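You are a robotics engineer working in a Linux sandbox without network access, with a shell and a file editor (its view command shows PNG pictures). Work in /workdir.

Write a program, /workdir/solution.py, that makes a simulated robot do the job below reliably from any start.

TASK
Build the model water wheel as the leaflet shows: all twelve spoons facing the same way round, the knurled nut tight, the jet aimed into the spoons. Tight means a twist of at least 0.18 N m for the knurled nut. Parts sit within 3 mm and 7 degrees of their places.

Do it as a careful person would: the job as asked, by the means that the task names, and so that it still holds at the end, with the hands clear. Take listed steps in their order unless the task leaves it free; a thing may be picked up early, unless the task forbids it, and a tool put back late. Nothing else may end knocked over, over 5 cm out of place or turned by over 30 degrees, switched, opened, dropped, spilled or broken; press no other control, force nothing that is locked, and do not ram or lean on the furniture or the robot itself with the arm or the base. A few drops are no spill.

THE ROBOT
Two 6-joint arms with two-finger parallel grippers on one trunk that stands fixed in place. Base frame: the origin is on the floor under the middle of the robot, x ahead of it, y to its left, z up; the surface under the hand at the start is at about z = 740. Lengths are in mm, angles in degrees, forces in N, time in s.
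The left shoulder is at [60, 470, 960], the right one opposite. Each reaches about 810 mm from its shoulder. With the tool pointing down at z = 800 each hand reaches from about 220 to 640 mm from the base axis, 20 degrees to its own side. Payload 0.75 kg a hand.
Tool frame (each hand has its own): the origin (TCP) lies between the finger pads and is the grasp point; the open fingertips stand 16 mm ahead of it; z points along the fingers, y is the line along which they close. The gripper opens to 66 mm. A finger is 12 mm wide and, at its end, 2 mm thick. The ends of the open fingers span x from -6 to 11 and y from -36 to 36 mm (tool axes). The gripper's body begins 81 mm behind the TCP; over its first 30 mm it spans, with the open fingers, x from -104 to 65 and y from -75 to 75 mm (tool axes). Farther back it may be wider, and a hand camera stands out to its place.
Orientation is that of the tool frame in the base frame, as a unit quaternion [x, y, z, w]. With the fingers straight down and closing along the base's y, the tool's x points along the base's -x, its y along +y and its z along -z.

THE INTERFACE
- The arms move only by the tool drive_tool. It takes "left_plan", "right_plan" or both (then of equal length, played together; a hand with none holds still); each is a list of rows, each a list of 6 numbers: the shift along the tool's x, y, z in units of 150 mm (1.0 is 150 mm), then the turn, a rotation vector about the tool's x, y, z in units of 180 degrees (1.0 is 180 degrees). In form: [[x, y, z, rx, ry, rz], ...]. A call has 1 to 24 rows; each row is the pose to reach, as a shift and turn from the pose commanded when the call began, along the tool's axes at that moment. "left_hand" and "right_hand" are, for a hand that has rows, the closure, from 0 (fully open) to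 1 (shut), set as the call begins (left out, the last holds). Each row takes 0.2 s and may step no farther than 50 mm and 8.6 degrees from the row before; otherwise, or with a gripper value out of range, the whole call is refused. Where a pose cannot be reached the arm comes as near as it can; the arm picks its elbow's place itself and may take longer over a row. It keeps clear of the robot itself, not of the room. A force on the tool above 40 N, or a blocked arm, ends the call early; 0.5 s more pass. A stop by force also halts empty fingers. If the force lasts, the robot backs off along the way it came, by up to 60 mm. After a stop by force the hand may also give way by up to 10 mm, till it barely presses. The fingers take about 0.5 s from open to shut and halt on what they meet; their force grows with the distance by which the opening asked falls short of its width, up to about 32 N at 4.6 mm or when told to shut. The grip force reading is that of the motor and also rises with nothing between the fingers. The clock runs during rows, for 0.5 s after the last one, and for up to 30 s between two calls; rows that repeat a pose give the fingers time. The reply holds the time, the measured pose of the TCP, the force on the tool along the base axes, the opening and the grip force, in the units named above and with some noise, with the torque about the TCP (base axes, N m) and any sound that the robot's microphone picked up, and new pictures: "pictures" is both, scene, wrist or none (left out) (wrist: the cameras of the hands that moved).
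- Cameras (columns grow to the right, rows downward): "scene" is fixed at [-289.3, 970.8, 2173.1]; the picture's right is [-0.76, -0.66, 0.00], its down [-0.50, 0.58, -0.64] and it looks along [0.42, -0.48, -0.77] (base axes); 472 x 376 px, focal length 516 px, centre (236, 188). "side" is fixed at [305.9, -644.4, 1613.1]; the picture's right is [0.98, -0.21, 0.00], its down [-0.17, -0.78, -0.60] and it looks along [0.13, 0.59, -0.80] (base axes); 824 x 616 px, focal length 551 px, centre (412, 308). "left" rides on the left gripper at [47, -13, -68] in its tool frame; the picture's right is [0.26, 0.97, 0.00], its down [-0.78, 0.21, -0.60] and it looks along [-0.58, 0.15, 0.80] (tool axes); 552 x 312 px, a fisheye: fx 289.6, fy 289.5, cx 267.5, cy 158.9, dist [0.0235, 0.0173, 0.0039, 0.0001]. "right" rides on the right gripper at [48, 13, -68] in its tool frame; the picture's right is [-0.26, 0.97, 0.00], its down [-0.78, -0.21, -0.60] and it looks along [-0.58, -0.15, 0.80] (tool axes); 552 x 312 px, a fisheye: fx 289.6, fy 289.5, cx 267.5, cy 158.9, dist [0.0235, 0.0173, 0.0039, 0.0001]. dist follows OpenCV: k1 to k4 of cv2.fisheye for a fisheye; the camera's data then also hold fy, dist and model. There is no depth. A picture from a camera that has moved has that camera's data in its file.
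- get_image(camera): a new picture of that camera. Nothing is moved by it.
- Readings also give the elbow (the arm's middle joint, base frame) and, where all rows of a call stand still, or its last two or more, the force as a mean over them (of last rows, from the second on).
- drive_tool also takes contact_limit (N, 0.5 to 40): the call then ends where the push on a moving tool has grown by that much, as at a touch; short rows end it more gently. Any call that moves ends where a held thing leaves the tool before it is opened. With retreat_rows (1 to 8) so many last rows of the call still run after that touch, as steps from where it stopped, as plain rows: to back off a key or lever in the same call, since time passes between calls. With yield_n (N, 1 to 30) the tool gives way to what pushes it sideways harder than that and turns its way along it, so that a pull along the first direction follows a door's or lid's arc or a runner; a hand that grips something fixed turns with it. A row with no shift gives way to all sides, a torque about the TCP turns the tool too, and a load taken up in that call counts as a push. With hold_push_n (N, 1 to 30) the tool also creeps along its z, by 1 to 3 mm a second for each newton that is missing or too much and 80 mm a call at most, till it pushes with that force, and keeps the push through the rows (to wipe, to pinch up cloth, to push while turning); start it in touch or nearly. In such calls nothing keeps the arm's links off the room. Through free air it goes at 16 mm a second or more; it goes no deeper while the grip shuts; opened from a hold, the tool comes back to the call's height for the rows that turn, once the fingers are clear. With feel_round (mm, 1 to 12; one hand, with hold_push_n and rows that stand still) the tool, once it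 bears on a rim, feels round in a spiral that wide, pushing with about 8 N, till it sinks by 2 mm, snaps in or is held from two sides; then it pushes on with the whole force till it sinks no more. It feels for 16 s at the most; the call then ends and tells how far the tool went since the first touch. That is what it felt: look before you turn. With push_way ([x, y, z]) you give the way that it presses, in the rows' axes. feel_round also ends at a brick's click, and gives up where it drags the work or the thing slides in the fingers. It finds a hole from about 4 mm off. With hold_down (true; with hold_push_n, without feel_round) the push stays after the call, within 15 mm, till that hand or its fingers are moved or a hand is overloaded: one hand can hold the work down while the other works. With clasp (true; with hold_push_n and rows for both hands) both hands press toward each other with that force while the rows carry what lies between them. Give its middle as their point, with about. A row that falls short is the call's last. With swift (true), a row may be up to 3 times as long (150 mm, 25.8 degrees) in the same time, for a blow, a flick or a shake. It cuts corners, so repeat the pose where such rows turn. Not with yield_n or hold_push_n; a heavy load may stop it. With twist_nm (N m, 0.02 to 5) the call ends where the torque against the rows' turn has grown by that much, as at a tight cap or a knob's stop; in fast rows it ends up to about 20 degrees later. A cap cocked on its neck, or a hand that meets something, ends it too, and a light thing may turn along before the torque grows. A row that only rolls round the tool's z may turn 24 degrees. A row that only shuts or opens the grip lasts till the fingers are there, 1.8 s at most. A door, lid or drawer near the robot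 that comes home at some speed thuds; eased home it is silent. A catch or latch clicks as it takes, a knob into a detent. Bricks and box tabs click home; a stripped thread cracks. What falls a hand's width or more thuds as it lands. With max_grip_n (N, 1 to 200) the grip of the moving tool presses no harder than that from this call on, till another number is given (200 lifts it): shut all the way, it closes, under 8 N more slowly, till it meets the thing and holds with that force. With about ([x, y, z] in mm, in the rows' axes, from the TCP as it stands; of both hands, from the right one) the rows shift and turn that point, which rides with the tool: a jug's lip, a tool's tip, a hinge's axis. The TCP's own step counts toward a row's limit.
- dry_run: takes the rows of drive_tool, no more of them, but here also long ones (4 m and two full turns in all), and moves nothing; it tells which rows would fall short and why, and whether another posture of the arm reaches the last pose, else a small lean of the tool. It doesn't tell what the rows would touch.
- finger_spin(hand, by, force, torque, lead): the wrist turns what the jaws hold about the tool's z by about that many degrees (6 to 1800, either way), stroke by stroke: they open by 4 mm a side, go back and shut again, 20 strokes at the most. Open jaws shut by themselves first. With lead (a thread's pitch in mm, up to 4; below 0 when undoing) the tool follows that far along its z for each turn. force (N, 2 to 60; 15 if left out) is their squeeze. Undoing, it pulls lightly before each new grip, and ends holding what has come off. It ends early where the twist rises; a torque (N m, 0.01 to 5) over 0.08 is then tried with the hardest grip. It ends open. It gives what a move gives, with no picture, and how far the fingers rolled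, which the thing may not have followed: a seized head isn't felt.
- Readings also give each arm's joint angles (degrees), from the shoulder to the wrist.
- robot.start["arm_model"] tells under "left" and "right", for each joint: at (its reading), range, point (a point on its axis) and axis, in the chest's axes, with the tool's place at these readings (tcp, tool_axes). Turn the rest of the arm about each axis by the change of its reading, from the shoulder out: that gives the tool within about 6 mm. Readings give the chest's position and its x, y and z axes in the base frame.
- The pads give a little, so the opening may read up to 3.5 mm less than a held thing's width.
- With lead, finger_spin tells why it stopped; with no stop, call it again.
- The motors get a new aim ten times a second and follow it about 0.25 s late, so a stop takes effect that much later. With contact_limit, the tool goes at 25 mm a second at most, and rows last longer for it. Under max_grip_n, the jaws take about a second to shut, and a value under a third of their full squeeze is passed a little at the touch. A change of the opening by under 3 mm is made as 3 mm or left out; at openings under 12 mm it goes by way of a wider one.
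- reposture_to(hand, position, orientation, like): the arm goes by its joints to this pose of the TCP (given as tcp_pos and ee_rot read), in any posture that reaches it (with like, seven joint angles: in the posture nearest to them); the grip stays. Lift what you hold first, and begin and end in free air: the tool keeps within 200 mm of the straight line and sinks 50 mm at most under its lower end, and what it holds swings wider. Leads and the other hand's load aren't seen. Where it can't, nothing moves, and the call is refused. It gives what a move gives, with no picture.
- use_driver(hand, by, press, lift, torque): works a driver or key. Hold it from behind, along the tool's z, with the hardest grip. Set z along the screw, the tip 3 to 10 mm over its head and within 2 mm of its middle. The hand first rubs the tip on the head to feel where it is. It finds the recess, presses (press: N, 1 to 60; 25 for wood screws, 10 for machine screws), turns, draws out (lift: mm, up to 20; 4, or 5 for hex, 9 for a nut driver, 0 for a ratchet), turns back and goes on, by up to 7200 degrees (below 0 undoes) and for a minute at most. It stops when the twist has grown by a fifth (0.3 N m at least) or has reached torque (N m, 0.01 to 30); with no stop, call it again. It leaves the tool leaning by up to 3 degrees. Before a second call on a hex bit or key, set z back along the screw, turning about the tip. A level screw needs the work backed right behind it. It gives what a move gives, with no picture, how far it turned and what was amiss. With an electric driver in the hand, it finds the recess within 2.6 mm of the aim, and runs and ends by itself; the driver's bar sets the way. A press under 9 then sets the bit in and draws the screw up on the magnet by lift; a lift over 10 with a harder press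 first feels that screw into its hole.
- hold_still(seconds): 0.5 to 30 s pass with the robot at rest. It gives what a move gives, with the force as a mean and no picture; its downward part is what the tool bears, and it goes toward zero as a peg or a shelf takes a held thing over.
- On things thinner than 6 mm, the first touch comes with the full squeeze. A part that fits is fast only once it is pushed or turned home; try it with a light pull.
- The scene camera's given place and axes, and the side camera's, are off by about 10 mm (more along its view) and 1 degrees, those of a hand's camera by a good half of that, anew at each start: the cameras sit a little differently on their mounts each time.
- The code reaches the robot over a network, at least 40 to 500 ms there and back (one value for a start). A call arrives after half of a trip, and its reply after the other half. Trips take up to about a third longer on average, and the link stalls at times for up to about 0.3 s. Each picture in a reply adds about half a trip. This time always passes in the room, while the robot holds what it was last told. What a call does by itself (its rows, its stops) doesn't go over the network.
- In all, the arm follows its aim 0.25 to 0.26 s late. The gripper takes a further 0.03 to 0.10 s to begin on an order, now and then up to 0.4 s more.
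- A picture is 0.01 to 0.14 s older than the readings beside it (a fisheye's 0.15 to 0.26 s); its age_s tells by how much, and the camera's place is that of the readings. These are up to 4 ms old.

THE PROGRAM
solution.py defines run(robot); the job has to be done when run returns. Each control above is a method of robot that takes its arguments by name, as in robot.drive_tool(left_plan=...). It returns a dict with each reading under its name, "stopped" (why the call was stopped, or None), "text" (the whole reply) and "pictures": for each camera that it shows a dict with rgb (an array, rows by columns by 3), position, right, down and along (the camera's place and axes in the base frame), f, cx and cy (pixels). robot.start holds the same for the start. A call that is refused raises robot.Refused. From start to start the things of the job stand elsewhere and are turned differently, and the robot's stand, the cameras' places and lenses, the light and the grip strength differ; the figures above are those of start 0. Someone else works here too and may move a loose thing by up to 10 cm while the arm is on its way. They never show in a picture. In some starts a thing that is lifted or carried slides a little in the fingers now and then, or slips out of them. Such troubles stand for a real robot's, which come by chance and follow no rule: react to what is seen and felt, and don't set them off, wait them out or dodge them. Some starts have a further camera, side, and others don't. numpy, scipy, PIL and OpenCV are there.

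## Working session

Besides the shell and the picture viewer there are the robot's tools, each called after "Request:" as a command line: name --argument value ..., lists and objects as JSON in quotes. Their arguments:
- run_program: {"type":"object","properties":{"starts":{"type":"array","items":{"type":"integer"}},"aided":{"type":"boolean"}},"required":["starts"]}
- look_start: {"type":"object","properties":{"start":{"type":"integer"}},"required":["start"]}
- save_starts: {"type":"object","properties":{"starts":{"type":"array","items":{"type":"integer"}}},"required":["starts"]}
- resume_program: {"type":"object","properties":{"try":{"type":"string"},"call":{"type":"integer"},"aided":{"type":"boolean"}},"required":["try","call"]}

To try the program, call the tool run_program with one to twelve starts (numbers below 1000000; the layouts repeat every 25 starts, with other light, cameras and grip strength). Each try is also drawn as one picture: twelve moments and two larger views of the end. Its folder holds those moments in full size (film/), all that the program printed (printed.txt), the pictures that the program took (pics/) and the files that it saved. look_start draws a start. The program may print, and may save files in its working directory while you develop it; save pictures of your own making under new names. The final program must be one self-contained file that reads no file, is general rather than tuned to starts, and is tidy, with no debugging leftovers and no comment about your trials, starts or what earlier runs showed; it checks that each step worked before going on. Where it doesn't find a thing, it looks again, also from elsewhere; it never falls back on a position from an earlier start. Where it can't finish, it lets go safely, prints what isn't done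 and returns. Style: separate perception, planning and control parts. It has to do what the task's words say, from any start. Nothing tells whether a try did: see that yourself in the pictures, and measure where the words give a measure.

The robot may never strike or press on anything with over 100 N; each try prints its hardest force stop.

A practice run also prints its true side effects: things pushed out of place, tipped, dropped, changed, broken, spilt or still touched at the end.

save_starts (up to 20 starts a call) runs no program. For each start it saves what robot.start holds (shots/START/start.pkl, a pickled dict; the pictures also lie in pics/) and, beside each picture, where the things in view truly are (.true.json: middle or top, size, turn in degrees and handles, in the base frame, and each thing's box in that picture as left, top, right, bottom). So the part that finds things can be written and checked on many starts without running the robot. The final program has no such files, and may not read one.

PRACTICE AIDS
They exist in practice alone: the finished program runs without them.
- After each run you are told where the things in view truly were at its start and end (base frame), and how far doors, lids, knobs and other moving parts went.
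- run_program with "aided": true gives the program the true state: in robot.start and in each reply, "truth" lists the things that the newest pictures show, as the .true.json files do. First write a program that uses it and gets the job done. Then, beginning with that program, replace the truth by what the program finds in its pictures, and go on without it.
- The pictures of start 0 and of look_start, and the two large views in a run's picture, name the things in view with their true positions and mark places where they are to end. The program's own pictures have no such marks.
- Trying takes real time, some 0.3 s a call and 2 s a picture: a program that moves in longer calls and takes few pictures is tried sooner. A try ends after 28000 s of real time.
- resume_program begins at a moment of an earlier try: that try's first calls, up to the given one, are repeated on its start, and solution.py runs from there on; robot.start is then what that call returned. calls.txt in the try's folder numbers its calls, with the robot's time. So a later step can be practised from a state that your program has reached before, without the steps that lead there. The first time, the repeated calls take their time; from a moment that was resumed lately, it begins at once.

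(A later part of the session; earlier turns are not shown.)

View /workdir/v/a.png

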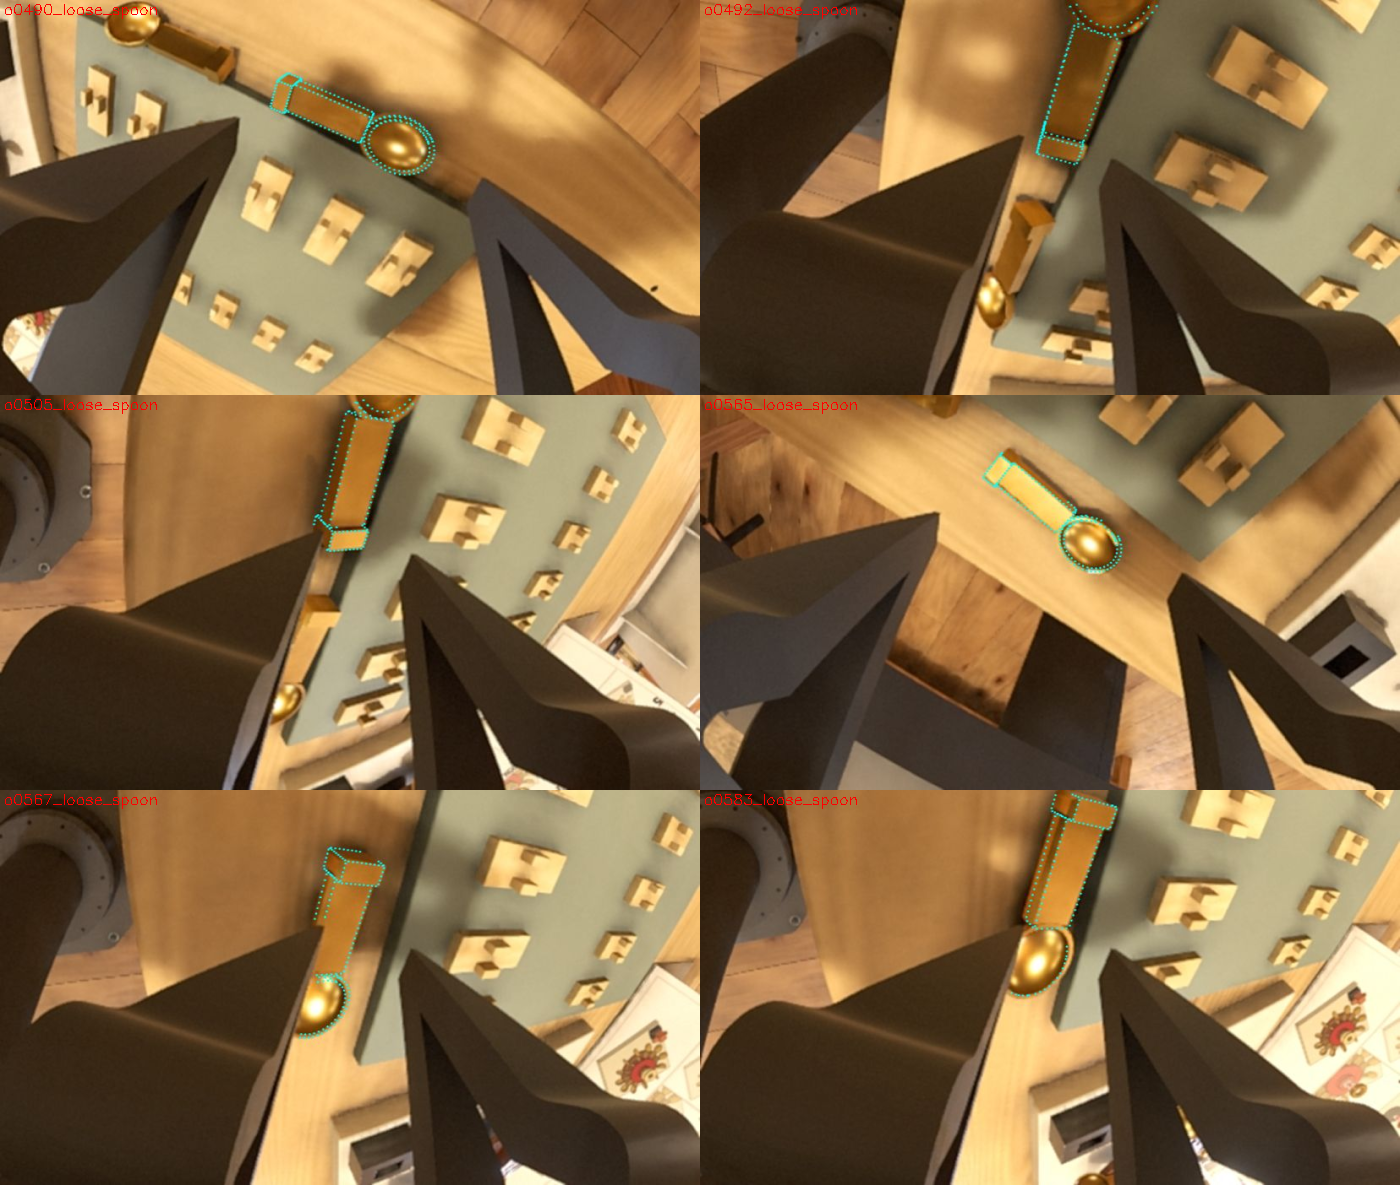

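```bash
cd /workdir; wc -l src/*.py; cat src/10_base.py src/35_robot.py src/38_scene.py
```

```text
   140 src/10_base.py
   237 src/20_shapes.py
    92 src/30_kit.py
   107 src/35_robot.py
   143 src/38_scene.py
   229 src/40_view.py
   261 src/50_find.py
   149 src/55_calibrate.py
   141 src/58_check.py
    97 src/60_space.py
    98 src/62_grips.py
   299 src/64_plan.py
   150 src/70_arm.py
   257 src/75_crew.py
   311 src/80_job.py
  2711 total
"""Builds the model water wheel with two arms.

Lengths are in mm and angles in degrees. A pose is a 4 x 4 matrix. The file has these parts: geometry, the models
of the kit and of the robot, perception, planning, control, and the steps of the job.
"""
import copy
import itertools
from collections import namedtuple
from functools import cache, cached_property, partial

import cv2
import numpy as np
from scipy import fft, ndimage, optimize
from scipy.spatial.transform import Rotation

cv2.setNumThreads(1)

# ----------------------------------------------------------------------------------------------------------------
# Geometry
# ----------------------------------------------------------------------------------------------------------------

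UP = np.array([0.0, 0.0, 1.0])


def shift(x, y=None, z=None):
    pose = np.eye(4)
    pose[:3, 3] = x if y is None else (x, y, z)
    return pose


def about_axis(axis, angle):
    c, s = np.cos(np.radians(angle)), np.sin(np.radians(angle))
    i, j = (axis + 1) % 3, (axis + 2) % 3
    pose = np.eye(4)
    pose[i, i], pose[i, j], pose[j, i], pose[j, j] = c, -s, s, c
    return pose


def rx(angle):
    return about_axis(0, angle)


def ry(angle):
    return about_axis(1, angle)


def rz(angle):
    return about_axis(2, angle)


def inverse(pose):
    out = np.eye(4)
    out[:3, :3] = pose[:3, :3].T
    out[:3, 3] = -pose[:3, :3].T @ pose[:3, 3]
    return out


def apply(pose, points):
    return np.asarray(points) @ pose[:3, :3].T + pose[:3, 3]


def apply_each(poses, points):
    """Points at each of several poses."""
    poses = np.asarray(poses)
    return points @ poses[..., :3, :3].swapaxes(-1, -2) + poses[..., None, :3, 3]


def unit(vectors):
    vectors = np.asarray(vectors)
    return vectors / (np.sqrt((vectors * vectors).sum(-1, keepdims=True)) + 1e-12)


def cross(a, b):
    return a[..., [1, 2, 0]] * b[..., [2, 0, 1]] - a[..., [2, 0, 1]] * b[..., [1, 2, 0]]


def dot(a, b):
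    return np.einsum('...i,...i->...', a, b)


def wrap(angle, period=360.0):
    return (angle + period / 2) % period - period / 2


def heading(vector):
    return np.degrees(np.arctan2(vector[1], vector[0]))


def levelled(pose):
    return shift(pose[:3, 3]) @ rz(heading(pose[:2, 0]))


def angle_between(a, b):
    return np.degrees(np.arccos(np.clip(unit(a) @ unit(b), -1, 1)))


def nudge(step):
    """The pose of a step (shift, rotation vector in degrees)."""
    pose = shift(step[:3])
    pose[:3, :3] = cv2.Rodrigues(np.radians(np.asarray(step[3:], float)))[0]
    return pose


def step_of(pose):
    """The inverse of nudge."""
    return np.r_[pose[:3, 3], Rotation.from_matrix(pose[:3, :3]).as_rotvec(degrees=True)]


def step_between(a, b):
    """The step from pose a to pose b, along the axes of a."""
    return step_of(inverse(a) @ b)


def adjoint(pose):
    """Carries a small step along the axes of the pose into the frame in which the pose is given."""
    rot, out = pose[:3, :3], np.zeros((6, 6))
    out[:3, :3] = out[3:, 3:] = rot
    out[:3, 3:] = np.radians(cross(pose[:3, 3], rot.T).T)
    return out


def turn_about(point, turn):
    return shift(point) @ turn @ shift(-np.asarray(point))


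def level_moves(point, xs, ys, yaws):
    """All moves in the plane by these shifts, and by these turns about a point."""
    turns = [turn_about(point, rz(yaw)) for yaw in yaws]
    return np.array([shift(x, y, 0) @ turn for x, y, turn in itertools.product(xs, ys, turns)])


def turn_onto(a, b):
    """The least turn that takes direction a to direction b."""
    return nudge(np.r_[0, 0, 0, unit(cross(np.asarray(a, float), np.asarray(b, float))) * angle_between(a, b)])


def poses_between(a, b, count):
    """Poses on the straight way from a to b, without a."""
    step = step_between(a, b)
    return [a @ nudge(step * (k + 1) / count) for k in range(count)]
# ----------------------------------------------------------------------------------------------------------------
# The robot
# ----------------------------------------------------------------------------------------------------------------

LEFT, RIGHT = 'left', 'right'
INWARD = {LEFT: -1, RIGHT: 1}
SHOULDERS = {LEFT: np.array([60.0, 470.0, 960.0]), RIGHT: np.array([60.0, -470.0, 960.0])}
ELBOW, FOREARM, HAND = np.array([60.0, 0.0, 300.0]), 300.0, 199.8
LEAST_JOINTS = np.array([-110.0, -85.0, 28.0, -125.0, 13.0, -173.0])
MOST_JOINTS = np.array([110.0, 69.5, 165.0, 125.0, 120.0, 173.0])
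JOINT_SLACK = np.array([10.0, 1.5, 9.0, 10.0, 5.0, 2.0])
JOINT_AXES = np.array([2, 1, 1, 2, 1, 2])
FULL_GAP = 66.0


def joint_frames(side, joints):
    """The frames of the six joints, each after its turn, and that of the tool."""
    frames = [shift(SHOULDERS[side]) @ rz(joints[0])]
    for link in (ry(joints[1]), shift(ELBOW) @ ry(joints[2]), shift(0, 0, FOREARM) @ rz(joints[3]), ry(joints[4]),
                 rz(joints[5]), shift(0, 0, HAND)):
        frames.append(frames[-1] @ link)
    return np.array(frames)


def tool_pose(side, joints):
    return joint_frames(side, joints)[-1]


def solve_joints(side, poses):
    """The joint angles for poses of the tool, with the elbow up and the wrist bent down; NaN where it is too far."""
    wrist = poses[..., :3, 3] - HAND * poses[..., :3, 2] - SHOULDERS[side]
    upper, crook = np.linalg.norm(ELBOW), np.arctan2(ELBOW[0], ELBOW[2])
    cosine = (dot(wrist, wrist) - upper ** 2 - FOREARM ** 2) / (2 * upper * FOREARM)
    bend = np.arccos(np.where(abs(cosine) <= 1, cosine, np.nan))
    swing = np.arctan2(wrist[..., 1], wrist[..., 0])
    lift = (np.arctan2(np.hypot(wrist[..., 0], wrist[..., 1]), wrist[..., 2])
            - np.arctan2(FOREARM * np.sin(bend), upper + FOREARM * cosine))
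    level = np.stack([np.cos(swing), np.sin(swing), 0 * swing], -1)
    along = level * np.sin(lift + bend)[..., None] + UP * np.cos(lift + bend)[..., None]
    sideways = cross(UP, level)
    turn = np.stack([cross(sideways, along), sideways, along], -2) @ poses[..., :3, :3]
    return np.degrees(np.stack([swing, lift - crook, bend + crook, np.arctan2(turn[..., 1, 2], turn[..., 0, 2]),
                                np.arccos(np.clip(turn[..., 2, 2], -1, 1)),
                                np.arctan2(turn[..., 2, 1], -turn[..., 2, 0])], -1))


def joint_room(joints, slack=0.0):
    """How far the joints are from the ends of the ranges that are planned with, or from some slack beyond."""
    return np.nan_to_num((np.minimum(joints - LEAST_JOINTS, MOST_JOINTS - joints) + slack).min(-1), nan=-180.0)


def weight_torques(side, joints, load=0.0):
    """The torques (N m) that the arm's own weight and a load (kg) put on its joints."""
    frames = joint_frames(side, joints)
    axes, torques = frames[np.arange(6), :3, JOINT_AXES], np.zeros(6)
    for link, mass, centre in ((1, 0.8, ELBOW / 2), (2, 0.7, (0, 0, 170)), (4, 0.15, (0, 0, 45)),
                               (5, 0.65, (-12, 0, 100)), (5, load, (0, 0, HAND + 15))):
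        levers = apply(frames[link], centre) - frames[:link + 1, :3, 3]
        torques[:link + 1] -= 9.81e-3 * mass * cross(axes[:link + 1], levers)[:, 2]
    return torques


def sag_and_friction(side, joints, load):
    """How far (degrees) the joints hang below their commands, and how far friction holds them back."""
    torques = weight_torques(side, joints, load)
    return (np.array([0, 0.22, -0.1, 0, 0, 0]) + [0, 0.175, 0.12, 0.8, 0.6, 0] * torques,
            np.array([0.16, 0.55, 0.25, 0.14, 0.26, 0.18]) + [0, 0.095, 0.05, 0, 0, 0] * abs(torques))


def pointing(bearing, lean, roll):
    """The tool's orientation: down, leaning out along a bearing, and rolled about its own z."""
    return rz(bearing) @ ry(180 - lean) @ rz(roll)


def bearing_of(side, point):
    return heading(point - SHOULDERS[side])


FINGER_SECTIONS = np.array([(15.15, -1.43, 8.59, 0.16, 1.39), (-36, -20.1, 18.42, 5.4, 25), (-47, -25, 28.5, 6, 28),
                            (-62, -29, 29, 6, 28.5), (-81, -24, 24, 6, 28.5)])
FINGER = Shape('finger', [loft(FINGER_SECTIONS)])
FINGER_END = Shape('finger', [loft(FINGER_SECTIONS[:2], 2.0)], 0.5)
PALM = Shape('palm', [block(56, 150, -115, -81, spacing=14), block(80, 70, -200, -115, spacing=16),
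                      block(45, 54, -115, -56, 43, spacing=12), block(80, 54, -135, -81, -64, spacing=14)], 3.0)
ARM_LINK = Shape('forearm', [block(70, 80, 0, FOREARM + 30, spacing=25)], 5.0)


def finger_ring(z, count=4):
    """Points round a finger at one height."""
    a, b, c, d = (np.interp(-z, -FINGER_SECTIONS[:, 0], bound) for bound in FINGER_SECTIONS.T[1:])
    along = np.linspace(a, b, count)
    return np.c_[np.r_[along, b, along[::-1], a], np.repeat([c, (c + d) / 2, d, (c + d) / 2], [count, 1, count, 1]),
                 np.full(2 * count + 2, z)]


FINGER_RINGS = np.array([finger_ring(z) for z in (15.1, 12, 9, 5, 1, -4, -9, -15, -21, -28, -36, -42, -47, -55, -62, -72)])
FINGER_POINTS = FINGER_RINGS.reshape(-1, 3)
FINGER_SLABS = np.concatenate([FINGER_RINGS[:-2], FINGER_RINGS[1:-1]], 1)


def finger_poses(gap):
    """Where the two fingers are in the tool's frame; the second is the mirror image of the first."""
    return shift(0, gap / 2, 0), np.diag([1.0, -1.0, 1.0, 1.0]) @ shift(0, gap / 2, 0)


def finger_points(gap):
    return np.concatenate([apply(pose, FINGER_POINTS) for pose in finger_poses(gap)])
# ----------------------------------------------------------------------------------------------------------------
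# The scene
# ----------------------------------------------------------------------------------------------------------------

# The part of the table that the arms reach, and the top edge of the counter at its right end; from the mats' middle.
TABLE_EDGES = np.array([[-215.0, -612.0], [400.0, 612.0]])
COUNTER_SIDE, COUNTER_TOP = -630.0, 880.0


class Trouble(Exception):
    """A step did not go as it should."""


class Astray(Trouble):
    """A thing is not where the scene has it."""

    def __init__(self, thing, message):
        super().__init__(message)
        self.thing = thing


class Thing:
    """A shape at a pose.

    merit says how well the pictures bore it out, base is the thing on which it is seated, and riders are things
    (in its own frame) that are taken as one with it.
    """

    def __init__(self, shape, pose, base=None, riders=()):
        self.shape, self.pose, self.base, self.riders, self.merit = shape, pose, base, riders, 1.0

    def at(self, pose):
        return Thing(self.shape, pose, riders=self.riders)

    def pieces(self):
        return [self] + [rider.at(self.pose @ rider.pose) for rider in self.riders]

    @property
    def place(self):
        return self.pose[:3, 3]

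    @property
    def centre(self):
        return apply(self.pose, self.shape.centre)


def distances_to(things, points):
    """How far points are from the nearest of the things, up to FIELD_REACH."""
    flat = points.reshape(-1, 3)
    gaps, (x, y, z) = np.full(len(flat), FIELD_REACH), np.ascontiguousarray(flat.T)
    for thing in things:
        centre = thing.centre
        reach = abs(thing.pose[:3, :3]) @ (thing.shape.high - thing.shape.low) / 2 + FIELD_REACH
        near = np.flatnonzero(abs(z - centre[2]) < reach[2])
        near = near[(abs(x[near] - centre[0]) < reach[0]) & (abs(y[near] - centre[1]) < reach[1])]
        if len(near):
            gaps[near] = np.minimum(gaps[near], thing.shape.distances(apply(inverse(thing.pose), flat[near])))
    return gaps.reshape(points.shape[:-1])


class Scene:
    """What is known of the table. Till it has been surveyed, the hands stay above all that may be on it.

    middle is the point between the two mats, and leaflet is the pose of the leaflet's foot.
    """

    def __init__(self):
        self.things = []
        self.floor = TABLE + AXLE_TOP + 5
        self.middle, self.leaflet = np.array([400.0, -40.0]), shift(575, -40, TABLE)

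    def furnish(self, rack, tray, stand, leaflet):
        self.things += [rack, tray, stand]
        self.floor, self.middle, self.leaflet = TABLE, (rack.place + tray.place)[:2] / 2, leaflet.pose

    @property
    def bounds(self):
        return self.middle + TABLE_EDGES

    @property
    def stand(self):
        return self.all(STAND)[0]

    def all(self, shape):
        return [thing for thing in self.things if thing.shape is shape]

    def loose(self, shape):
        return [thing for thing in self.all(shape) if thing.base is None]

    def seated(self, shape):
        return [thing for thing in self.all(shape) if thing.base is not None]

    def without(self, *things):
        return [thing for thing in self.things if thing not in things]

    def at_place(self, shape, pose):
        """The things of a shape, seated or loose, that take up the place of one at a pose."""
        centre = apply(pose, shape.centre)
        return [thing for thing in self.all(shape) if np.linalg.norm(thing.centre - centre) < 15]

    def set_place(self, shape, pose, *things):
        """Notes what things of a shape there are at a place."""
        self.things[:] = self.without(*self.at_place(shape, pose)) + list(things)

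    def on_wheel(self, thing):
        offset = thing.centre - self.stand.place
        return np.linalg.norm(offset[:2]) < 110 and offset[2] > BOSS_TOP

    def borne_by(self, base):
        """All that is seated on a thing, or on what is seated on it."""
        own = [thing for thing in self.things if thing.base is base]
        return own + [thing for one in own for thing in self.borne_by(one)]

    def laden(self, base):
        """A copy of a thing, with all that it bears as its riders."""
        riders = [thing.at(inverse(base.pose) @ thing.pose) for thing in self.borne_by(base)]
        return Thing(base.shape, base.pose, riders=riders)

    def move(self, base, pose):
        """Moves a thing, and all that it bears."""
        move = pose @ inverse(base.pose)
        for thing in self.borne_by(base):
            thing.pose = move @ thing.pose
        base.pose = pose

    def move_base(self, base, pose):
        """Moves the stand, or the hub and the stand with it."""
        self.move(self.stand, shift(pose[:3, 3] - base.place) @ self.stand.pose)
        self.move(base, pose)

    def off_leaflet(self, points):
        """How far points are from the space in which the leaflet leans."""
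        local = apply(inverse(self.leaflet @ LEAFLET_FACE), points)
        return np.maximum(-local[..., 0], abs(local[..., 1]) - LEAFLET_WIDTH / 2) - 6

    def room(self, points, things):
        """How far points are from the furniture, the robot's platform, the leaflet and some things."""
        x, y, z = np.moveaxis(points, -1, 0)
        beside = y - self.middle[1] - COUNTER_SIDE
        counter = np.maximum(beside, z - COUNTER_TOP + np.minimum(beside + 60, 0))
        platform = np.maximum(x - 188, z - 838)
        fixtures = np.minimum.reduce([z - self.floor, counter, platform, self.off_leaflet(points)])
        return np.minimum(fixtures, distances_to(things, points))
```

```bash
cd /workdir; cat src/70_arm.py src/75_crew.py
```

```text
# ----------------------------------------------------------------------------------------------------------------
# Control
# ----------------------------------------------------------------------------------------------------------------

ROW_UNITS = np.array([150.0, 150.0, 150.0, 180.0, 180.0, 180.0])
MOST_ROWS = 24


class Arm:
    """Leads one arm, with allowance for the sag and the friction of its joints.

    mate is the other arm. load is what the hand holds, in the tool's frame, and grip is the grip by which it does.
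    """

    def __init__(self, robot, side):
        self.robot, self.side = robot, side
        self.read(robot.start)
        picture = robot.start['pictures'][side]
        camera = shift(picture['position'])
        camera[:3, :3] = Rotation.from_matrix(np.c_[picture['right'], picture['down'], picture['along']]).as_matrix()
        self.calibration = Calibration(side, inverse(self.reading) @ camera)
        self.command, self.sure = self.reading, False
        self.trims = np.zeros((2, 6))
        self.closure = 0.0
        self.mate = self.load = self.grip = None

    def read(self, reply):
        self.reading = shift(reply[self.side + '_tcp_pos'])
        self.reading[:3, :3] = Rotation.from_quat(reply[self.side + '_ee_rot']).as_matrix()
        self.joints = solve_joints(self.side, self.reading)
        self.gap = reply[self.side + '_finger_gap']
        self.force = np.array(reply[self.side + '_contact_force'])
        self.torque = np.array(reply[self.side + '_ft_torque'])

    def ask(self, control, **arguments):
        try:
            reply = control(**arguments)
        except self.robot.Refused as refusal:
            raise Trouble(f'the robot refused a move of the {self.side} arm: {refusal}') from refusal
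        self.read(reply)
        self.mate.read(reply)
        return reply

    @property
    def pose(self):
        return self.calibration.tool(self.joints)

    def twist_about(self, point):
        """The torque (N m) on the hand about the upright axis through a point."""
        return (self.torque + cross(self.pose[:3, 3] - point, self.force) / 1000)[2]

    def points(self):
        """Points of the hand and of what it holds, in the tool's frame."""
        points = hand_points(self.gap)
        return points if self.load is None else np.r_[points, apply(self.load.pose, self.load.shape.outline)]

    def held(self):
        return [] if self.load is None else [Thing(self.load.shape, self.pose @ self.load.pose)]

    def things(self):
        """The arm and what it holds, as things to keep clear of."""
        frames = self.calibration.frames(self.joints)
        return hand_things(frames[-1], self.gap) + [Thing(ARM_LINK, frames[3] @ shift(0, 0, -FOREARM))] + self.held()

    def band(self, joints):
        return np.array(sag_and_friction(self.side, joints, 0.0 if self.load is None else self.load.shape.mass)) + self.trims

    def rebase(self):
        """Commands the pose at which the arm stands, so that the command is known. Only in free air."""
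        joints = self.joints - self.band(self.joints)[0]
        pose, sign = tool_pose(self.side, joints), INWARD[self.side]
        like = np.insert(joints * [sign, 1, 1, sign, 1, sign], 2, 0.0)
        self.ask(self.robot.reposture_to, hand=self.side, position=pose[:3, 3].tolist(), like=like.tolist(),
                 orientation=Rotation.from_matrix(pose[:3, :3]).as_quat().tolist())
        self.command, self.sure = pose, True

    def play(self, poses, **options):
        """Commands poses, one to a row, with more rows between those that are too far apart."""
        rows, before = [], self.command
        for pose in poses:
            step = step_between(before, pose)
            rows += poses_between(before, pose, int(max(np.linalg.norm(step[:3]) / 47, np.linalg.norm(step[3:]) / 8.3)) + 1)
            before = pose
        *firsts, last = np.array_split(rows, -(-len(rows) // MOST_ROWS))
        for part in firsts:
            self.call(part)
        return self.call(last, **options)

    def call(self, rows, **options):
        plan = [(step_between(self.command, row) / ROW_UNITS).tolist() for row in rows]
        reply = self.ask(self.robot.drive_tool, **{self.side + '_plan': plan, self.side + '_hand': self.closure}, **options)
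        self.command = rows[-1]
        if reply['stopped']:
            self.command, self.sure = self.reading, False
            raise Trouble(f'the {self.side} arm was stopped: {reply["stopped"]}')
        return reply

    def follow(self, aims, free=True, picture=False):
        """Leads the joints through aims, one to a row, and lets them come to rest. It learns from free moves."""
        commands, before, push = [], self.joints, np.zeros(6)
        for aim in aims:
            push = np.clip(push + (aim - before) / 0.02, -1, 1)
            sag, friction = self.band(aim)
            commands.append(aim - sag + push * friction)
            before = aim
        commands += [commands[-1]] * 2 + [aims[-1] - sag]
        reply = self.play([tool_pose(self.side, joints) for joints in commands], pictures='wrist' if picture else 'none')
        if free:
            miss = np.clip(self.joints - aims[-1], -0.3, 0.3) * (abs(push) == 1)
            self.trims += 0.12 * np.array([miss, -miss * push])
        return self.view_of(reply) if picture else None

    def go_by(self, route, picture=False):
        """Goes through free air, straight in the joints from one end of a leg to the next."""
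        aims, before = [], self.joints
        for joints in route:
            length = travel(before, joints)
            if length > 1 or joints is route[-1]:
                turn = np.linalg.norm(step_between(tool_pose(self.side, before), tool_pose(self.side, joints))[3:])
                count = int(max(length / 34, turn / 7, abs(joints - before).max() / 7.5)) + 2
                shares = np.interp(np.arange(1, count + 1), [0, 1, count - 1, count], [0, 0.5, count - 1.5, count - 1]) / (count - 1)
                aims += list(before + np.outer(shares, joints - before))
                before = joints
        return self.follow(aims, picture=picture)

    def go_along(self, poses, free=True, picture=False):
        """Leads the tool through poses, one to a row."""
        aims = np.array([self.calibration.joints(pose) for pose in poses])
        if joint_room(aims, JOINT_SLACK).min() < 0:
            raise Trouble(f'the {self.side} arm cannot reach that')
        return self.follow([self.joints + 0.02 * np.clip((aims[0] - self.joints) / 0.02, -1, 1), *aims], free, picture)

    def go_straight(self, pose, pace=8.0, free=True, picture=False):
        """Goes to a pose in a straight line, by so many mm a row."""
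        step = step_between(self.pose, pose)
        count = int(max(np.linalg.norm(step[:3]), 3 * np.linalg.norm(step[3:])) / pace) + 1
        return self.go_along(poses_between(self.pose, pose, count), free, picture)

    def set_gap(self, gap, **options):
        self.closure = float(np.clip(1 - gap / FULL_GAP, 0, 1))
        self.call([self.command] * 2, **options)

    def view_of(self, reply):
        view = View(reply['pictures'][self.side], self.calibration, self.joints, self.gap)
        view.blinds = self.held() + self.mate.things()
        return view

    def look(self):
        self.ask(self.robot.hold_still, seconds=0.5)
        return self.view_of(self.robot.get_image(camera=self.side))
# ----------------------------------------------------------------------------------------------------------------
# Control: what the two arms do with parts
# ----------------------------------------------------------------------------------------------------------------

EMPTY_GAP = 2.5
GENTLE_SQUEEZE, FULL_SQUEEZE = 10, 200


class Crew:
    """Both arms, and what they know of the scene."""

    def __init__(self, robot):
        self.arms = {side: Arm(robot, side) for side in OTHER}
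        for side, arm in self.arms.items():
            arm.mate = self.arms[OTHER[side]]
        self.scene = Scene()
        self.planner = Planner(self.scene, {side: arm.calibration for side, arm in self.arms.items()})

    def obstacles(self, arm):
        return self.scene.things + arm.mate.things()

    def move(self, arm, pose, picture=False):
        """Goes to a pose through free air."""
        if not arm.sure:
            arm.rebase()
        goal = arm.calibration.joints(pose)
        route = plan_route(self.scene, arm, goal, self.obstacles(arm)) if joint_room(goal, JOINT_SLACK) > 0 else None
        if route is None:
            raise Trouble(f'the {arm.side} arm finds no free way')
        return arm.go_by(route, picture)

    def park(self, arm):
        pose = shift(330, -450 * INWARD[arm.side], 980) @ pointing(0, 0, 0)
        if np.linalg.norm((arm.pose - pose)[:3, 3]) > 30:
            self.move(arm, pose)

    def survey(self, arm):
        self.park(arm.mate)
        return [self.move(arm, pose, picture=True) for pose in survey_poses(arm.calibration)]

    def inspect(self, arm, point, count, height=150):
        """Views of a point from different sides."""
        if arm.load is None and arm.gap < FULL_GAP - 3:
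            arm.set_gap(FULL_GAP)
        poses = viewpoints(self.scene, arm, point, height, count, self.obstacles(arm))
        if not poses:
            raise Trouble(f'the {arm.side} arm finds no place to look from')
        return [self.move(arm, pose, picture=True) for pose in poses]

    def check_base(self, base, views):
        """Moves the stand or the hub, and all that is joined to it, to where the views have it."""
        pose = refit_base(views, base, self.scene)
        if pose is None:
            raise Astray(base, f'the {base.shape.name} is not where it was')
        self.scene.move_base(base, pose)
        if base.shape is HUB and not self.scene.seated(COVER):
            self.count_spoons(base, views)

    def count_spoons(self, hub, views):
        """Notes which slots are filled. A spoon that counts as loose stays so, even in a slot."""
        slots = hub.pose @ seat_of(SPOON).poses
        bases = [[spoon.base for spoon in self.scene.at_place(SPOON, slot)] for slot in slots]
        seated, clear = np.array([(hub in some, None not in some) for some in bases]).T
        filled = clear & filled_slots(clear * slot_signs(views, hub, slots), seated)
        others = self.scene.without(*self.scene.seated(SPOON))
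        self.scene.things[:] = others + [Thing(SPOON, slot, hub) for slot in slots[filled]]

    def check_part(self, part, views):
        """Moves a loose part to where the views have it."""
        found = refit_loose(views, part, self.scene)
        if min(found.merit, merit(views[-1:], found, self.scene.without(part), 2) + 0.2) < FAIR_MERIT:
            raise Astray(part, f'the {part.shape.name} is not where it was')
        part.pose = found.pose

    def check_load(self, arm, view):
        """Sees how a part lies in the hand. Returns whether that is still as its grip has it."""
        shape = arm.load.shape
        if arm.gap < EMPTY_GAP:
            raise Trouble(f'the {shape.name} is not in the hand')
        found = refit_held(view, shape, arm.grip, self.obstacles(arm))
        arm.load.merit = found.merit
        if found.merit < POOR_MERIT:
            raise Trouble(f'the {shape.name} cannot be made out in the hand')
        arm.load.pose = inverse(view.tool) @ found.pose
        distance, angle = deviation(shape, arm.load.pose, inverse(arm.grip.pose))
        if distance < 4.5 and angle < 9:
            return True
        width = arm.grip.width if abs(arm.gap - arm.grip.width) < 5 else round(arm.gap)
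        arm.grip = Grip(inverse(arm.load.pose), width, opening_for(width), 0.0)
        return False

    def reach(self, arm, goal):
        """Brings the open fingers from their stand-off to a pose. If they land on something, they try beside it."""
        def miss():
            return np.linalg.norm(step_between(arm.pose, aim)[:3])

        for aside in (0, -1.5, 1.5, -3, 3):
            aim = goal @ shift(0, aside, 0)
            arm.go_straight(backed(aim, 0.3))
            arm.go_straight(aim, pace=3, free=not aside)
            for _ in range(2):
                if miss() > 0.9:
                    arm.go_straight(aim, free=False)
            if miss() < 3.5:
                return
        raise Trouble(f'something is in the way of the {arm.side} hand')

    def shut(self, arm, grip, squeeze=FULL_SQUEEZE):
        arm.set_gap(0, max_grip_n=squeeze)
        if arm.gap < max(EMPTY_GAP, grip.width - 10):
            raise Trouble(f'the {arm.side} hand did not get hold')

    def grasp(self, arm, part, hold):
        self.reach(arm, arrival(part, hold))
        self.shut(arm, hold.grip)
        arm.load, arm.grip = Thing(part.shape, inverse(hold.grip.pose)), hold.grip

    def release(self, arm, gap, picture=False):
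        arm.load = arm.grip = None
        arm.set_gap(gap, max_grip_n=FULL_SQUEEZE)
        return arm.go_straight(backed(arm.pose), pace=5, picture=picture)

    def withdraw(self, arm):
        """Takes an empty hand back from what it is close to."""
        if arm.load is None and self.scene.room(apply(arm.pose, arm.points()), self.obstacles(arm)).min() < ROUTE_ROOM:
            self.release(arm, opening_for(arm.gap) if arm.closure == 1 else arm.gap)

    def take(self, arm, part, hold, views):
        """Takes up a loose part, of which there are some views."""
        arm.set_gap(hold.grip.gap)
        self.check_part(part, views + [self.move(arm, backed(arrival(part, hold)), picture=True)])
        if np.linalg.norm(step_between(arm.pose, backed(arrival(part, hold))) / [1, 1, 1, 2, 2, 2]) > 8:
            raise Trouble(f'the {part.shape.name} lies otherwise than it seemed')
        self.grasp(arm, part, hold)
        self.scene.things.remove(part)
        axle = self.scene.stand.place + AXLE_TOP * UP
        threaded = np.linalg.norm((part.centre - axle)[:2]) < 15
        lift = max(LIFT, threaded * (axle[2] + 20 - apply(part.pose, part.shape.corners)[:, 2].min()))
        self.check_load(arm, arm.go_straight(shift(0, 0, lift) @ arm.pose, pace=5, picture=True))

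    def pass_over(self, giver, hold):
        """Hands the load to the other arm, and gets out of its way; unless that sees it facing the other way."""
        taker, shape = giver.mate, giver.load.shape
        taker.set_gap(min(hold.grip.gap + 16, FULL_GAP))
        if not self.check_load(giver, self.move(giver, hold.meeting @ inverse(giver.load.pose), picture=True)):
            raise Trouble(f'the {shape.name} has slid in the hand')
        part = giver.held()[0]
        views = [self.move(taker, backed(arrival(part, hold), 2), picture=True)]
        views[0].blinds = hand_things(giver.pose, giver.gap)
        part, lead = either_way(views, part, partial(refit_offered, views, giver.pose), ())
        if lead > -DOUBT:
            taker.set_gap(hold.grip.gap)
            views.append(taker.go_straight(backed(arrival(part, hold)), picture=True))
            views[1].blinds = views[0].blinds
            part = refit(views, part, SEATED_SD, ())
        if part.merit < FAIR_MERIT:
            raise Trouble(f'the {taker.side} hand cannot make out the {shape.name}')
        if lead <= -DOUBT:
            giver.load.pose = giver.load.pose @ TELLTALES[shape][0]
            giver.grip = giver.grip._replace(pose=inverse(giver.load.pose))
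            return
        self.grasp(taker, part, hold)
        self.release(giver, giver.grip.gap)
        self.park(giver)
        self.check_load(taker, taker.look())

    def lower(self, arm, goal, entry):
        """Lowers the load from just over its entry to a pose, wriggling where it catches. Returns if it got there."""
        def tool(height, x=0.0, y=0.0):
            return shift(x, y, height) @ goal @ rz(4 * x * y / max(np.hypot(x, y), 0.1)) @ inverse(arm.load.pose)

        def above(height):
            return (arm.pose @ arm.load.pose - goal)[2, 3] > height

        arm.go_straight(tool(entry + 2), pace=2)
        for height in np.linspace(entry - 4, -2, int(entry / 9) + 2):
            arm.go_straight(tool(height), pace=2, free=False)
            for radius in (0.8, 1.5, 2.2):
                if above(max(height + 2.5, 1.8)):
                    arm.go_along([tool(height, *point) for point in circle(radius, 12)] + [tool(height)], free=False)
            if above(max(height, 0) + 3.5):
                return False
        return True

    def seat(self, arm, base, place, views):
        """Puts the load down into a place on the base, of which there are some views, and keeps hold of it."""
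        shape, entry = arm.load.shape, seat_of(arm.load.shape).entry

        def tool(height):
            return shift(0, 0, height) @ base.pose @ place @ inverse(arm.load.pose)

        for height, go in ((HOVER, partial(self.move, arm)), (5, partial(arm.go_straight, pace=3))):
            views = views + [go(tool(entry + height), picture=True)]
            if not self.check_load(arm, views[-1]):
                raise Trouble(f'the {shape.name} has slid in the hand')
            self.check_base(base, views)
            if self.scene.at_place(shape, base.pose @ place):
                raise Trouble(f'the place for the {shape.name} is taken')
        try:
            if not self.lower(arm, base.pose @ place, entry):
                raise Trouble(f'the {shape.name} does not go into its place')
        except Trouble:
            rise = (tool(entry + HOVER) - arm.pose)[2, 3]
            arm.go_straight(shift(0, 0, rise) @ arm.pose, pace=4, free=False)
            raise

    def put_down(self, arm):
        """Lays the load on a free spot, and leaves it to the scene."""
        pose = self.planner.resting_pose(arm.side, arm.load, arm.points())
        if pose is None:
            raise Trouble(f'there is no room to put the {arm.load.shape.name} down')
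        self.move(arm, shift(0, 0, 40) @ pose)
        for height in range(32, -9, -4):
            arm.go_straight(shift(0, 0, height) @ pose, pace=2, free=False)
            if (arm.pose - pose)[2, 3] > height + 3:
                break
        part = arm.held()[0]
        self.release(arm, arm.grip.gap)
        self.scene.things.append(part)

    def turn_wheel(self, hub, angle):
        """Turns the wheel by its sleeve, anticlockwise by an angle or by as much of it as one stroke allows."""
        things = self.scene.without(hub)
        strokes = [self.planner.stroke(side, SLEEVE_GRIPS, hub.pose, things, abs(angle)) for side in OTHER]
        if not any(strokes):
            raise Trouble('no hand can turn the wheel')
        stroke = min(filter(None, strokes), key=lambda item: item.cost)
        arm, headings = self.arms[stroke.side], stroke.headings[::-1 if angle > 0 else 1]
        self.park(arm.mate)
        before = hub.pose
        self.check_base(hub, self.inspect(arm, hub.centre, 2))
        frame = shift(hub.place) @ shift(-before[:3, 3]) @ before
        tools = [frame @ rz(turn) @ stroke.grip.pose for turn in headings]
        arm.set_gap(stroke.grip.gap)
        self.move(arm, backed(tools[0]))
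        self.reach(arm, tools[0])
        self.shut(arm, stroke.grip, GENTLE_SQUEEZE)
        arm.go_along(tools[1:], free=False)
        self.scene.move(hub, hub.pose @ rz(headings[-1] - headings[0]))
        self.release(arm, stroke.grip.gap)

    def draw_stand(self, arm, stand, move):
        """Slides the bare stand by its axle."""
        grip = AXLE_GRIPS[self.planner.pick_costs(arm.side, stand, AXLE_GRIPS).argmin()]
        arm.set_gap(grip.gap)
        self.move(arm, backed(stand.pose @ grip.pose))
        self.reach(arm, stand.pose @ grip.pose)
        self.shut(arm, grip)
        start = aim = arm.pose
        for _ in range(4):
            rest = (move - (arm.pose - start)[:3, 3]) * [1, 1, 0]
            if np.linalg.norm(rest) > 3:
                aim = shift(0.9 * rest) @ aim
                arm.go_straight(aim, pace=2, free=False)
        arm.go_straight(arm.pose, free=False)
        stand.pose = shift((arm.pose - start)[:3, 3] * [1, 1, 0]) @ stand.pose
        self.release(arm, grip.gap)
```

```bash
cd /workdir; cat src/60_space.py src/62_grips.py
```

```text
# ----------------------------------------------------------------------------------------------------------------
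# Planning: free space and routes
# ----------------------------------------------------------------------------------------------------------------

TRAVEL = np.array([9.0, 9.0, 7.0, 3.5, 4.0, 1.6])
ROUTE_ROOM = 12.0


def hand_points(gap):
    return np.r_[finger_points(gap), PALM.points]


def hand_things(tool, gap):
    return [Thing(PALM, tool)] + [Thing(FINGER, tool @ pose) for pose in finger_poses(gap)]


def travel(a, b):
    """About how far (mm) the hand goes between two sets of joint angles."""
    return np.linalg.norm((b - a) * TRAVEL, axis=-1)


def plan_route(scene, arm, goal, things):
    """Joint angles, from one to the next of which the arm can go straight, ending at the goal; None if there are none."""
    points, start = arm.points(), arm.joints

    def room(path):
        return scene.room(apply_each([arm.calibration.tool(joints) for joints in path], points), things).min(1)

    ends = np.minimum(room([start, goal]) - 1.5, ROUTE_ROOM)

    def free(a, b):
        path = np.linspace(a, b, int(travel(a, b) / 14) + 2)
        needed = np.minimum(ends[0] + 0.1 * travel(start, path), ends[1] + 0.1 * travel(goal, path))
        return all((room(path[k::4]) >= np.minimum(needed[k::4], ROUTE_ROOM)).all() for k in range(min(4, len(path))))

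    def escapes(joints):
        pose, back = arm.calibration.tool(joints), unit((SHOULDERS[arm.side] - arm.calibration.tool(joints)[:3, 3]) * [1, 1, 0])
        poses = [shift(UP * up + back * inward) @ pose for up, inward in ((50, 0), (50, 50), (110, 30), (110, 110), (0, 90))]
        poses += [shift(UP * 60) @ pose @ shift(0, 0, -60), pose @ shift(0, 0, -70)]
        return [joints] + [via for via in arm.calibration.rough_joints(poses) if joint_room(via) > 0 and free(joints, via)]

    if free(start, goal):
        return [goal]
    firsts, lasts = escapes(start), escapes(goal)
    pairs = sorted(itertools.product(firsts, lasts), key=lambda p: travel(start, p[0]) + travel(*p) + travel(p[1], goal))
    for first, last in pairs[1:]:
        if free(first, last):
            return [first, last, goal]
    for swing, reach in itertools.product((0, -20, 20), ((-5, 95), (-30, 115), (10, 65))):
        for first, last in pairs[::3]:
            middle = (first + last) / 2
            middle[:3] = middle[0] + swing * INWARD[arm.side], *reach
            if free(first, middle) and free(middle, last):
                return [first, middle, last, goal]
    return None


def sight_line(calibration):
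    """The direction (in the tool's frame) of the middle of what the camera sees beside the fingers."""
    return unit([-0.38, -0.1 * calibration.eye[1, 3] / 13, 0.92])


def viewpoint(calibration, point, height, lean, roll, veer=0.0):
    """The tool's pose from which its camera, so high above a point, looks at it."""
    turn = pointing(bearing_of(calibration.side, point) + veer, lean, roll)
    sight = turn[:3, :3] @ sight_line(calibration)
    return shift(point + sight * height / min(sight[2], -0.4)) @ turn @ shift(-calibration.eye[:3, 3])


def viewpoints(scene, arm, point, height, count, things):
    """Free poses, one after the other, from which the camera sees a point from different sides."""
    calibration = arm.calibration
    poses = np.array([viewpoint(calibration, point, height, lean, roll, veer) for lean, roll, veer in itertools.product(
        (-15, 0, 15, 30, 45), (-165, -120, -80, -40, 0, 40, 80, 120, 165), (-40, 0, 40))])
    joints = calibration.rough_joints(poses)
    sights = unit((poses @ calibration.eye)[:, :3, 3] - point)
    costs = np.where((joint_room(joints) > 5) & (sights[:, 2] > 0.65), 3 * (1 - sights[:, 2]), np.inf)
    found, before = [], arm.joints
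    while len(found) < count and np.isfinite(costs).any():
        best = np.argmin(costs + np.nan_to_num(travel(before, joints)) / 500)
        costs[best] = np.inf
        if scene.room(apply(poses[best], arm.points()), things).min() > ROUTE_ROOM:
            found.append(poses[best])
            before = joints[best]
            costs += 2 * np.exp(-np.square(sights - sights[best]).sum(1) / 0.25)
    return found


def survey_poses(calibration):
    """Poses from which the camera sees its half of the table twice over, with the wrist turned every way."""
    side = calibration.side
    stops = [(-14, 300, -12, 0), (-10, 470, 0, 0), (0, 620, 15, 10), (25, 630, 10, -20), (48, 660, 18, 0), (30, 470, -10, 15),
             (40, 320, -15, -10), (57, 500, 10, 85), (42, 480, 20, 95), (26, 400, 0, 90), (10, 420, 10, 80),
             (-8, 290, 12, 160), (-2, 450, 30, 165), (14, 570, 35, 165), (30, 400, 25, 165), (48, 580, 35, 160),
             (38, 560, 15, -100), (6, 440, 10, -90)]
    return [viewpoint(calibration, apply(shift(SHOULDERS[side] * [1, 1, 0]) @ rz(INWARD[side] * bearing), [reach, 0, TABLE]),
                      250, lean, INWARD[side] * roll) for bearing, reach, lean, roll in stops]
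# ----------------------------------------------------------------------------------------------------------------
# Planning: grips and seats
# ----------------------------------------------------------------------------------------------------------------

PINCH = np.array([3.6, 0.0, 15.15])

# pose is that of the tool in the part's frame; gap is how far the fingers open to come and to go.
Grip = namedtuple('Grip', 'pose width gap cost')

# Where room is tight, the hand may come tilted or to one side of its grip: the part gives way as the fingers shut.
STRAIGHT = np.eye(4)
ASKEW = [turn_about(PINCH - 2 * UP, rx(tilt)) @ shift(0, aside, 0)
         for tilt, aside in itertools.product((0, -15, 15, -30, 30), (0, -1.5, 1.5, -3, 3))]

# A part goes down into its seat from so high (entry) above one of the poses, which are in the frame of the base.
Seat = namedtuple('Seat', 'base poses entry')


def opening_for(width):
    return float(np.clip(width + 9, 14, FULL_GAP))


def pinches(frame, width, leans, depths, cost=0.0):
    """Grips that close along the frame's y, with the fingertips so deep beyond its origin."""
    return [Grip(frame @ ry(lean) @ rz(roll) @ shift(UP * depth - PINCH), width, opening_for(width),
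                 cost + (wrap(lean, 180) / 60) ** 2 + 0.2 * (max(depths) - depth))
            for lean, roll, depth in itertools.product(leans, (0, 180), depths)]


def round_pinches(height, width, leans, depths, step=20, cost=0.0):
    return [grip for yaw in range(0, 360, step)
            for grip in pinches(shift(0, 0, height) @ rz(yaw) @ rx(180), width, leans, depths, cost)]


# Grips to turn the nut, to turn the hub by its sleeve, and to draw the stand by its axle; each in that thing's frame.
NUT_GRIPS = pinches(rx(180), 44.8, range(0, 41, 10), (1.5,))
SLEEVE_GRIPS = pinches(shift(0, 0, 44) @ rx(180), 23.6, range(0, 41, 10), (3.0,))
AXLE_GRIPS = round_pinches(55, 11.8, (15, 30), (3.0,))


def spoon_grips():
    grips, leans = [], range(-45, 46, 15)
    for x in (4, 9, 14, 20, 26, 32, 37):
        cost = ((x - 26) / 35) ** 2
        for turn in (90, 270):
            grips += pinches(shift(x, 0, 0) @ rx(turn), STEM_HEIGHT, leans, (2.5, 0.5), cost)
        for turn in (0, 180):
            grips += pinches(shift(x, 0, 0) @ rx(turn), 12 if x == 4 else STEM_WIDTH, leans, (2.5, -2.0), cost)
    return grips


def nozzle_grips():
    return (pinches(shift(0, 0, 16) @ rx(180), 25, range(0, 360, 10), (5.0, -3.0))
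            + pinches(shift(0, 0, 6.4) @ rx(90), 44.8, range(0, 360, 20), (3.0,), 0.5)
            + [grip for yaw in (0, 90) for grip in pinches(shift(0, 0, -10) @ rz(yaw), 18.1, range(-100, 101, 20), (2.0,), 0.5)])


def approach_points(gap):
    """Points of the hand, and of the way of its fingertips as it comes."""
    tips = FINGER_RINGS[0] - UP * np.arange(5, 36, 5)[:, None, None]
    return np.concatenate([hand_points(gap)] + [apply(pose, tips[:, :4].reshape(-1, 3)) for pose in finger_poses(gap)])


@cache
def grips_of(shape):
    """The grips of a shape in which the hand meets it with the fingertips alone."""
    upright, any_way = range(0, 61, 15), range(0, 181, 15)
    grips = {WASHER: lambda: round_pinches(0, 40, any_way, (2.0, 0.0)),
             NUT: lambda: round_pinches(0, 44.8, any_way, (3.0, 0.5)),
             PULLEY: lambda: round_pinches(0, 54, any_way, (5.0,)),
             COVER: lambda: round_pinches(10, 47.6, upright, (2.5, 0.0)),
             HUB: lambda: round_pinches(60, 16.5, upright, (4.0,), 90) + round_pinches(44, 23.6, upright, (3.0,), cost=1.0),
             SPOON: spoon_grips, NOZZLE: nozzle_grips}[shape]()
    return [grip for grip in grips if shape.distances(apply(grip.pose, approach_points(grip.gap))).min() > 2
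            and shape.distances(apply(grip.pose, finger_points(grip.width))).min() > -0.7]


@cache
def seat_of(shape):
    def level(height, step, flips=(0, 180)):
        return np.array([shift(0, 0, height) @ rz(yaw) @ rx(flip) for yaw in range(0, 360, step) for flip in flips])

    slots = [rz(360 / SLOTS * k) @ shift(ROOT_RADIUS, 0, SLOT_FLOOR + STEM_HEIGHT / 2) for k in range(SLOTS)]
    return {WASHER: Seat(STAND, level(BOSS_TOP + WASHER_HEIGHT / 2, 15), AXLE_TOP - BOSS_TOP),
            HUB: Seat(STAND, level(BOSS_TOP + WASHER_HEIGHT, 15, [0]), AXLE_TOP - BOSS_TOP - WASHER_HEIGHT),
            SPOON: Seat(HUB, np.array(slots), DRUM_TOP - SLOT_FLOOR),
            COVER: Seat(HUB, level(DRUM_TOP, 15, [0]), HUB_TOP - DRUM_TOP),
            NUT: Seat(HUB, level(THREAD_START + NUT_HEIGHT / 2, 15), HUB_TOP - THREAD_START),
            PULLEY: Seat(HUB, level(THREAD_TOP + PULLEY_HEIGHT / 2, 90), HUB_TOP - THREAD_TOP),
            NOZZLE: Seat(STAND, np.array([shift(*SOCKET, SOCKET_TOP + 0.6) @ rz(-90)]), PEG_LENGTH)}[shape]


def root_cost(grip):
    """How far a grip of a spoon is from one that leaves the root free, and in the camera's sight."""
    tip, along = apply(grip.pose, PINCH), grip.pose[:3, 2]
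    if not (19 < tip[0] < 41 and tip[2] < 4.5 and along[2] < -0.6):
        return np.inf
    return ((tip[0] - 26) / 7) ** 2 + 0.5 * max(tip[2] + 1, 0) + 10 * max(along[0] + 0.15, 0) + 12 * (grip.pose[0, 0] > 0)
```

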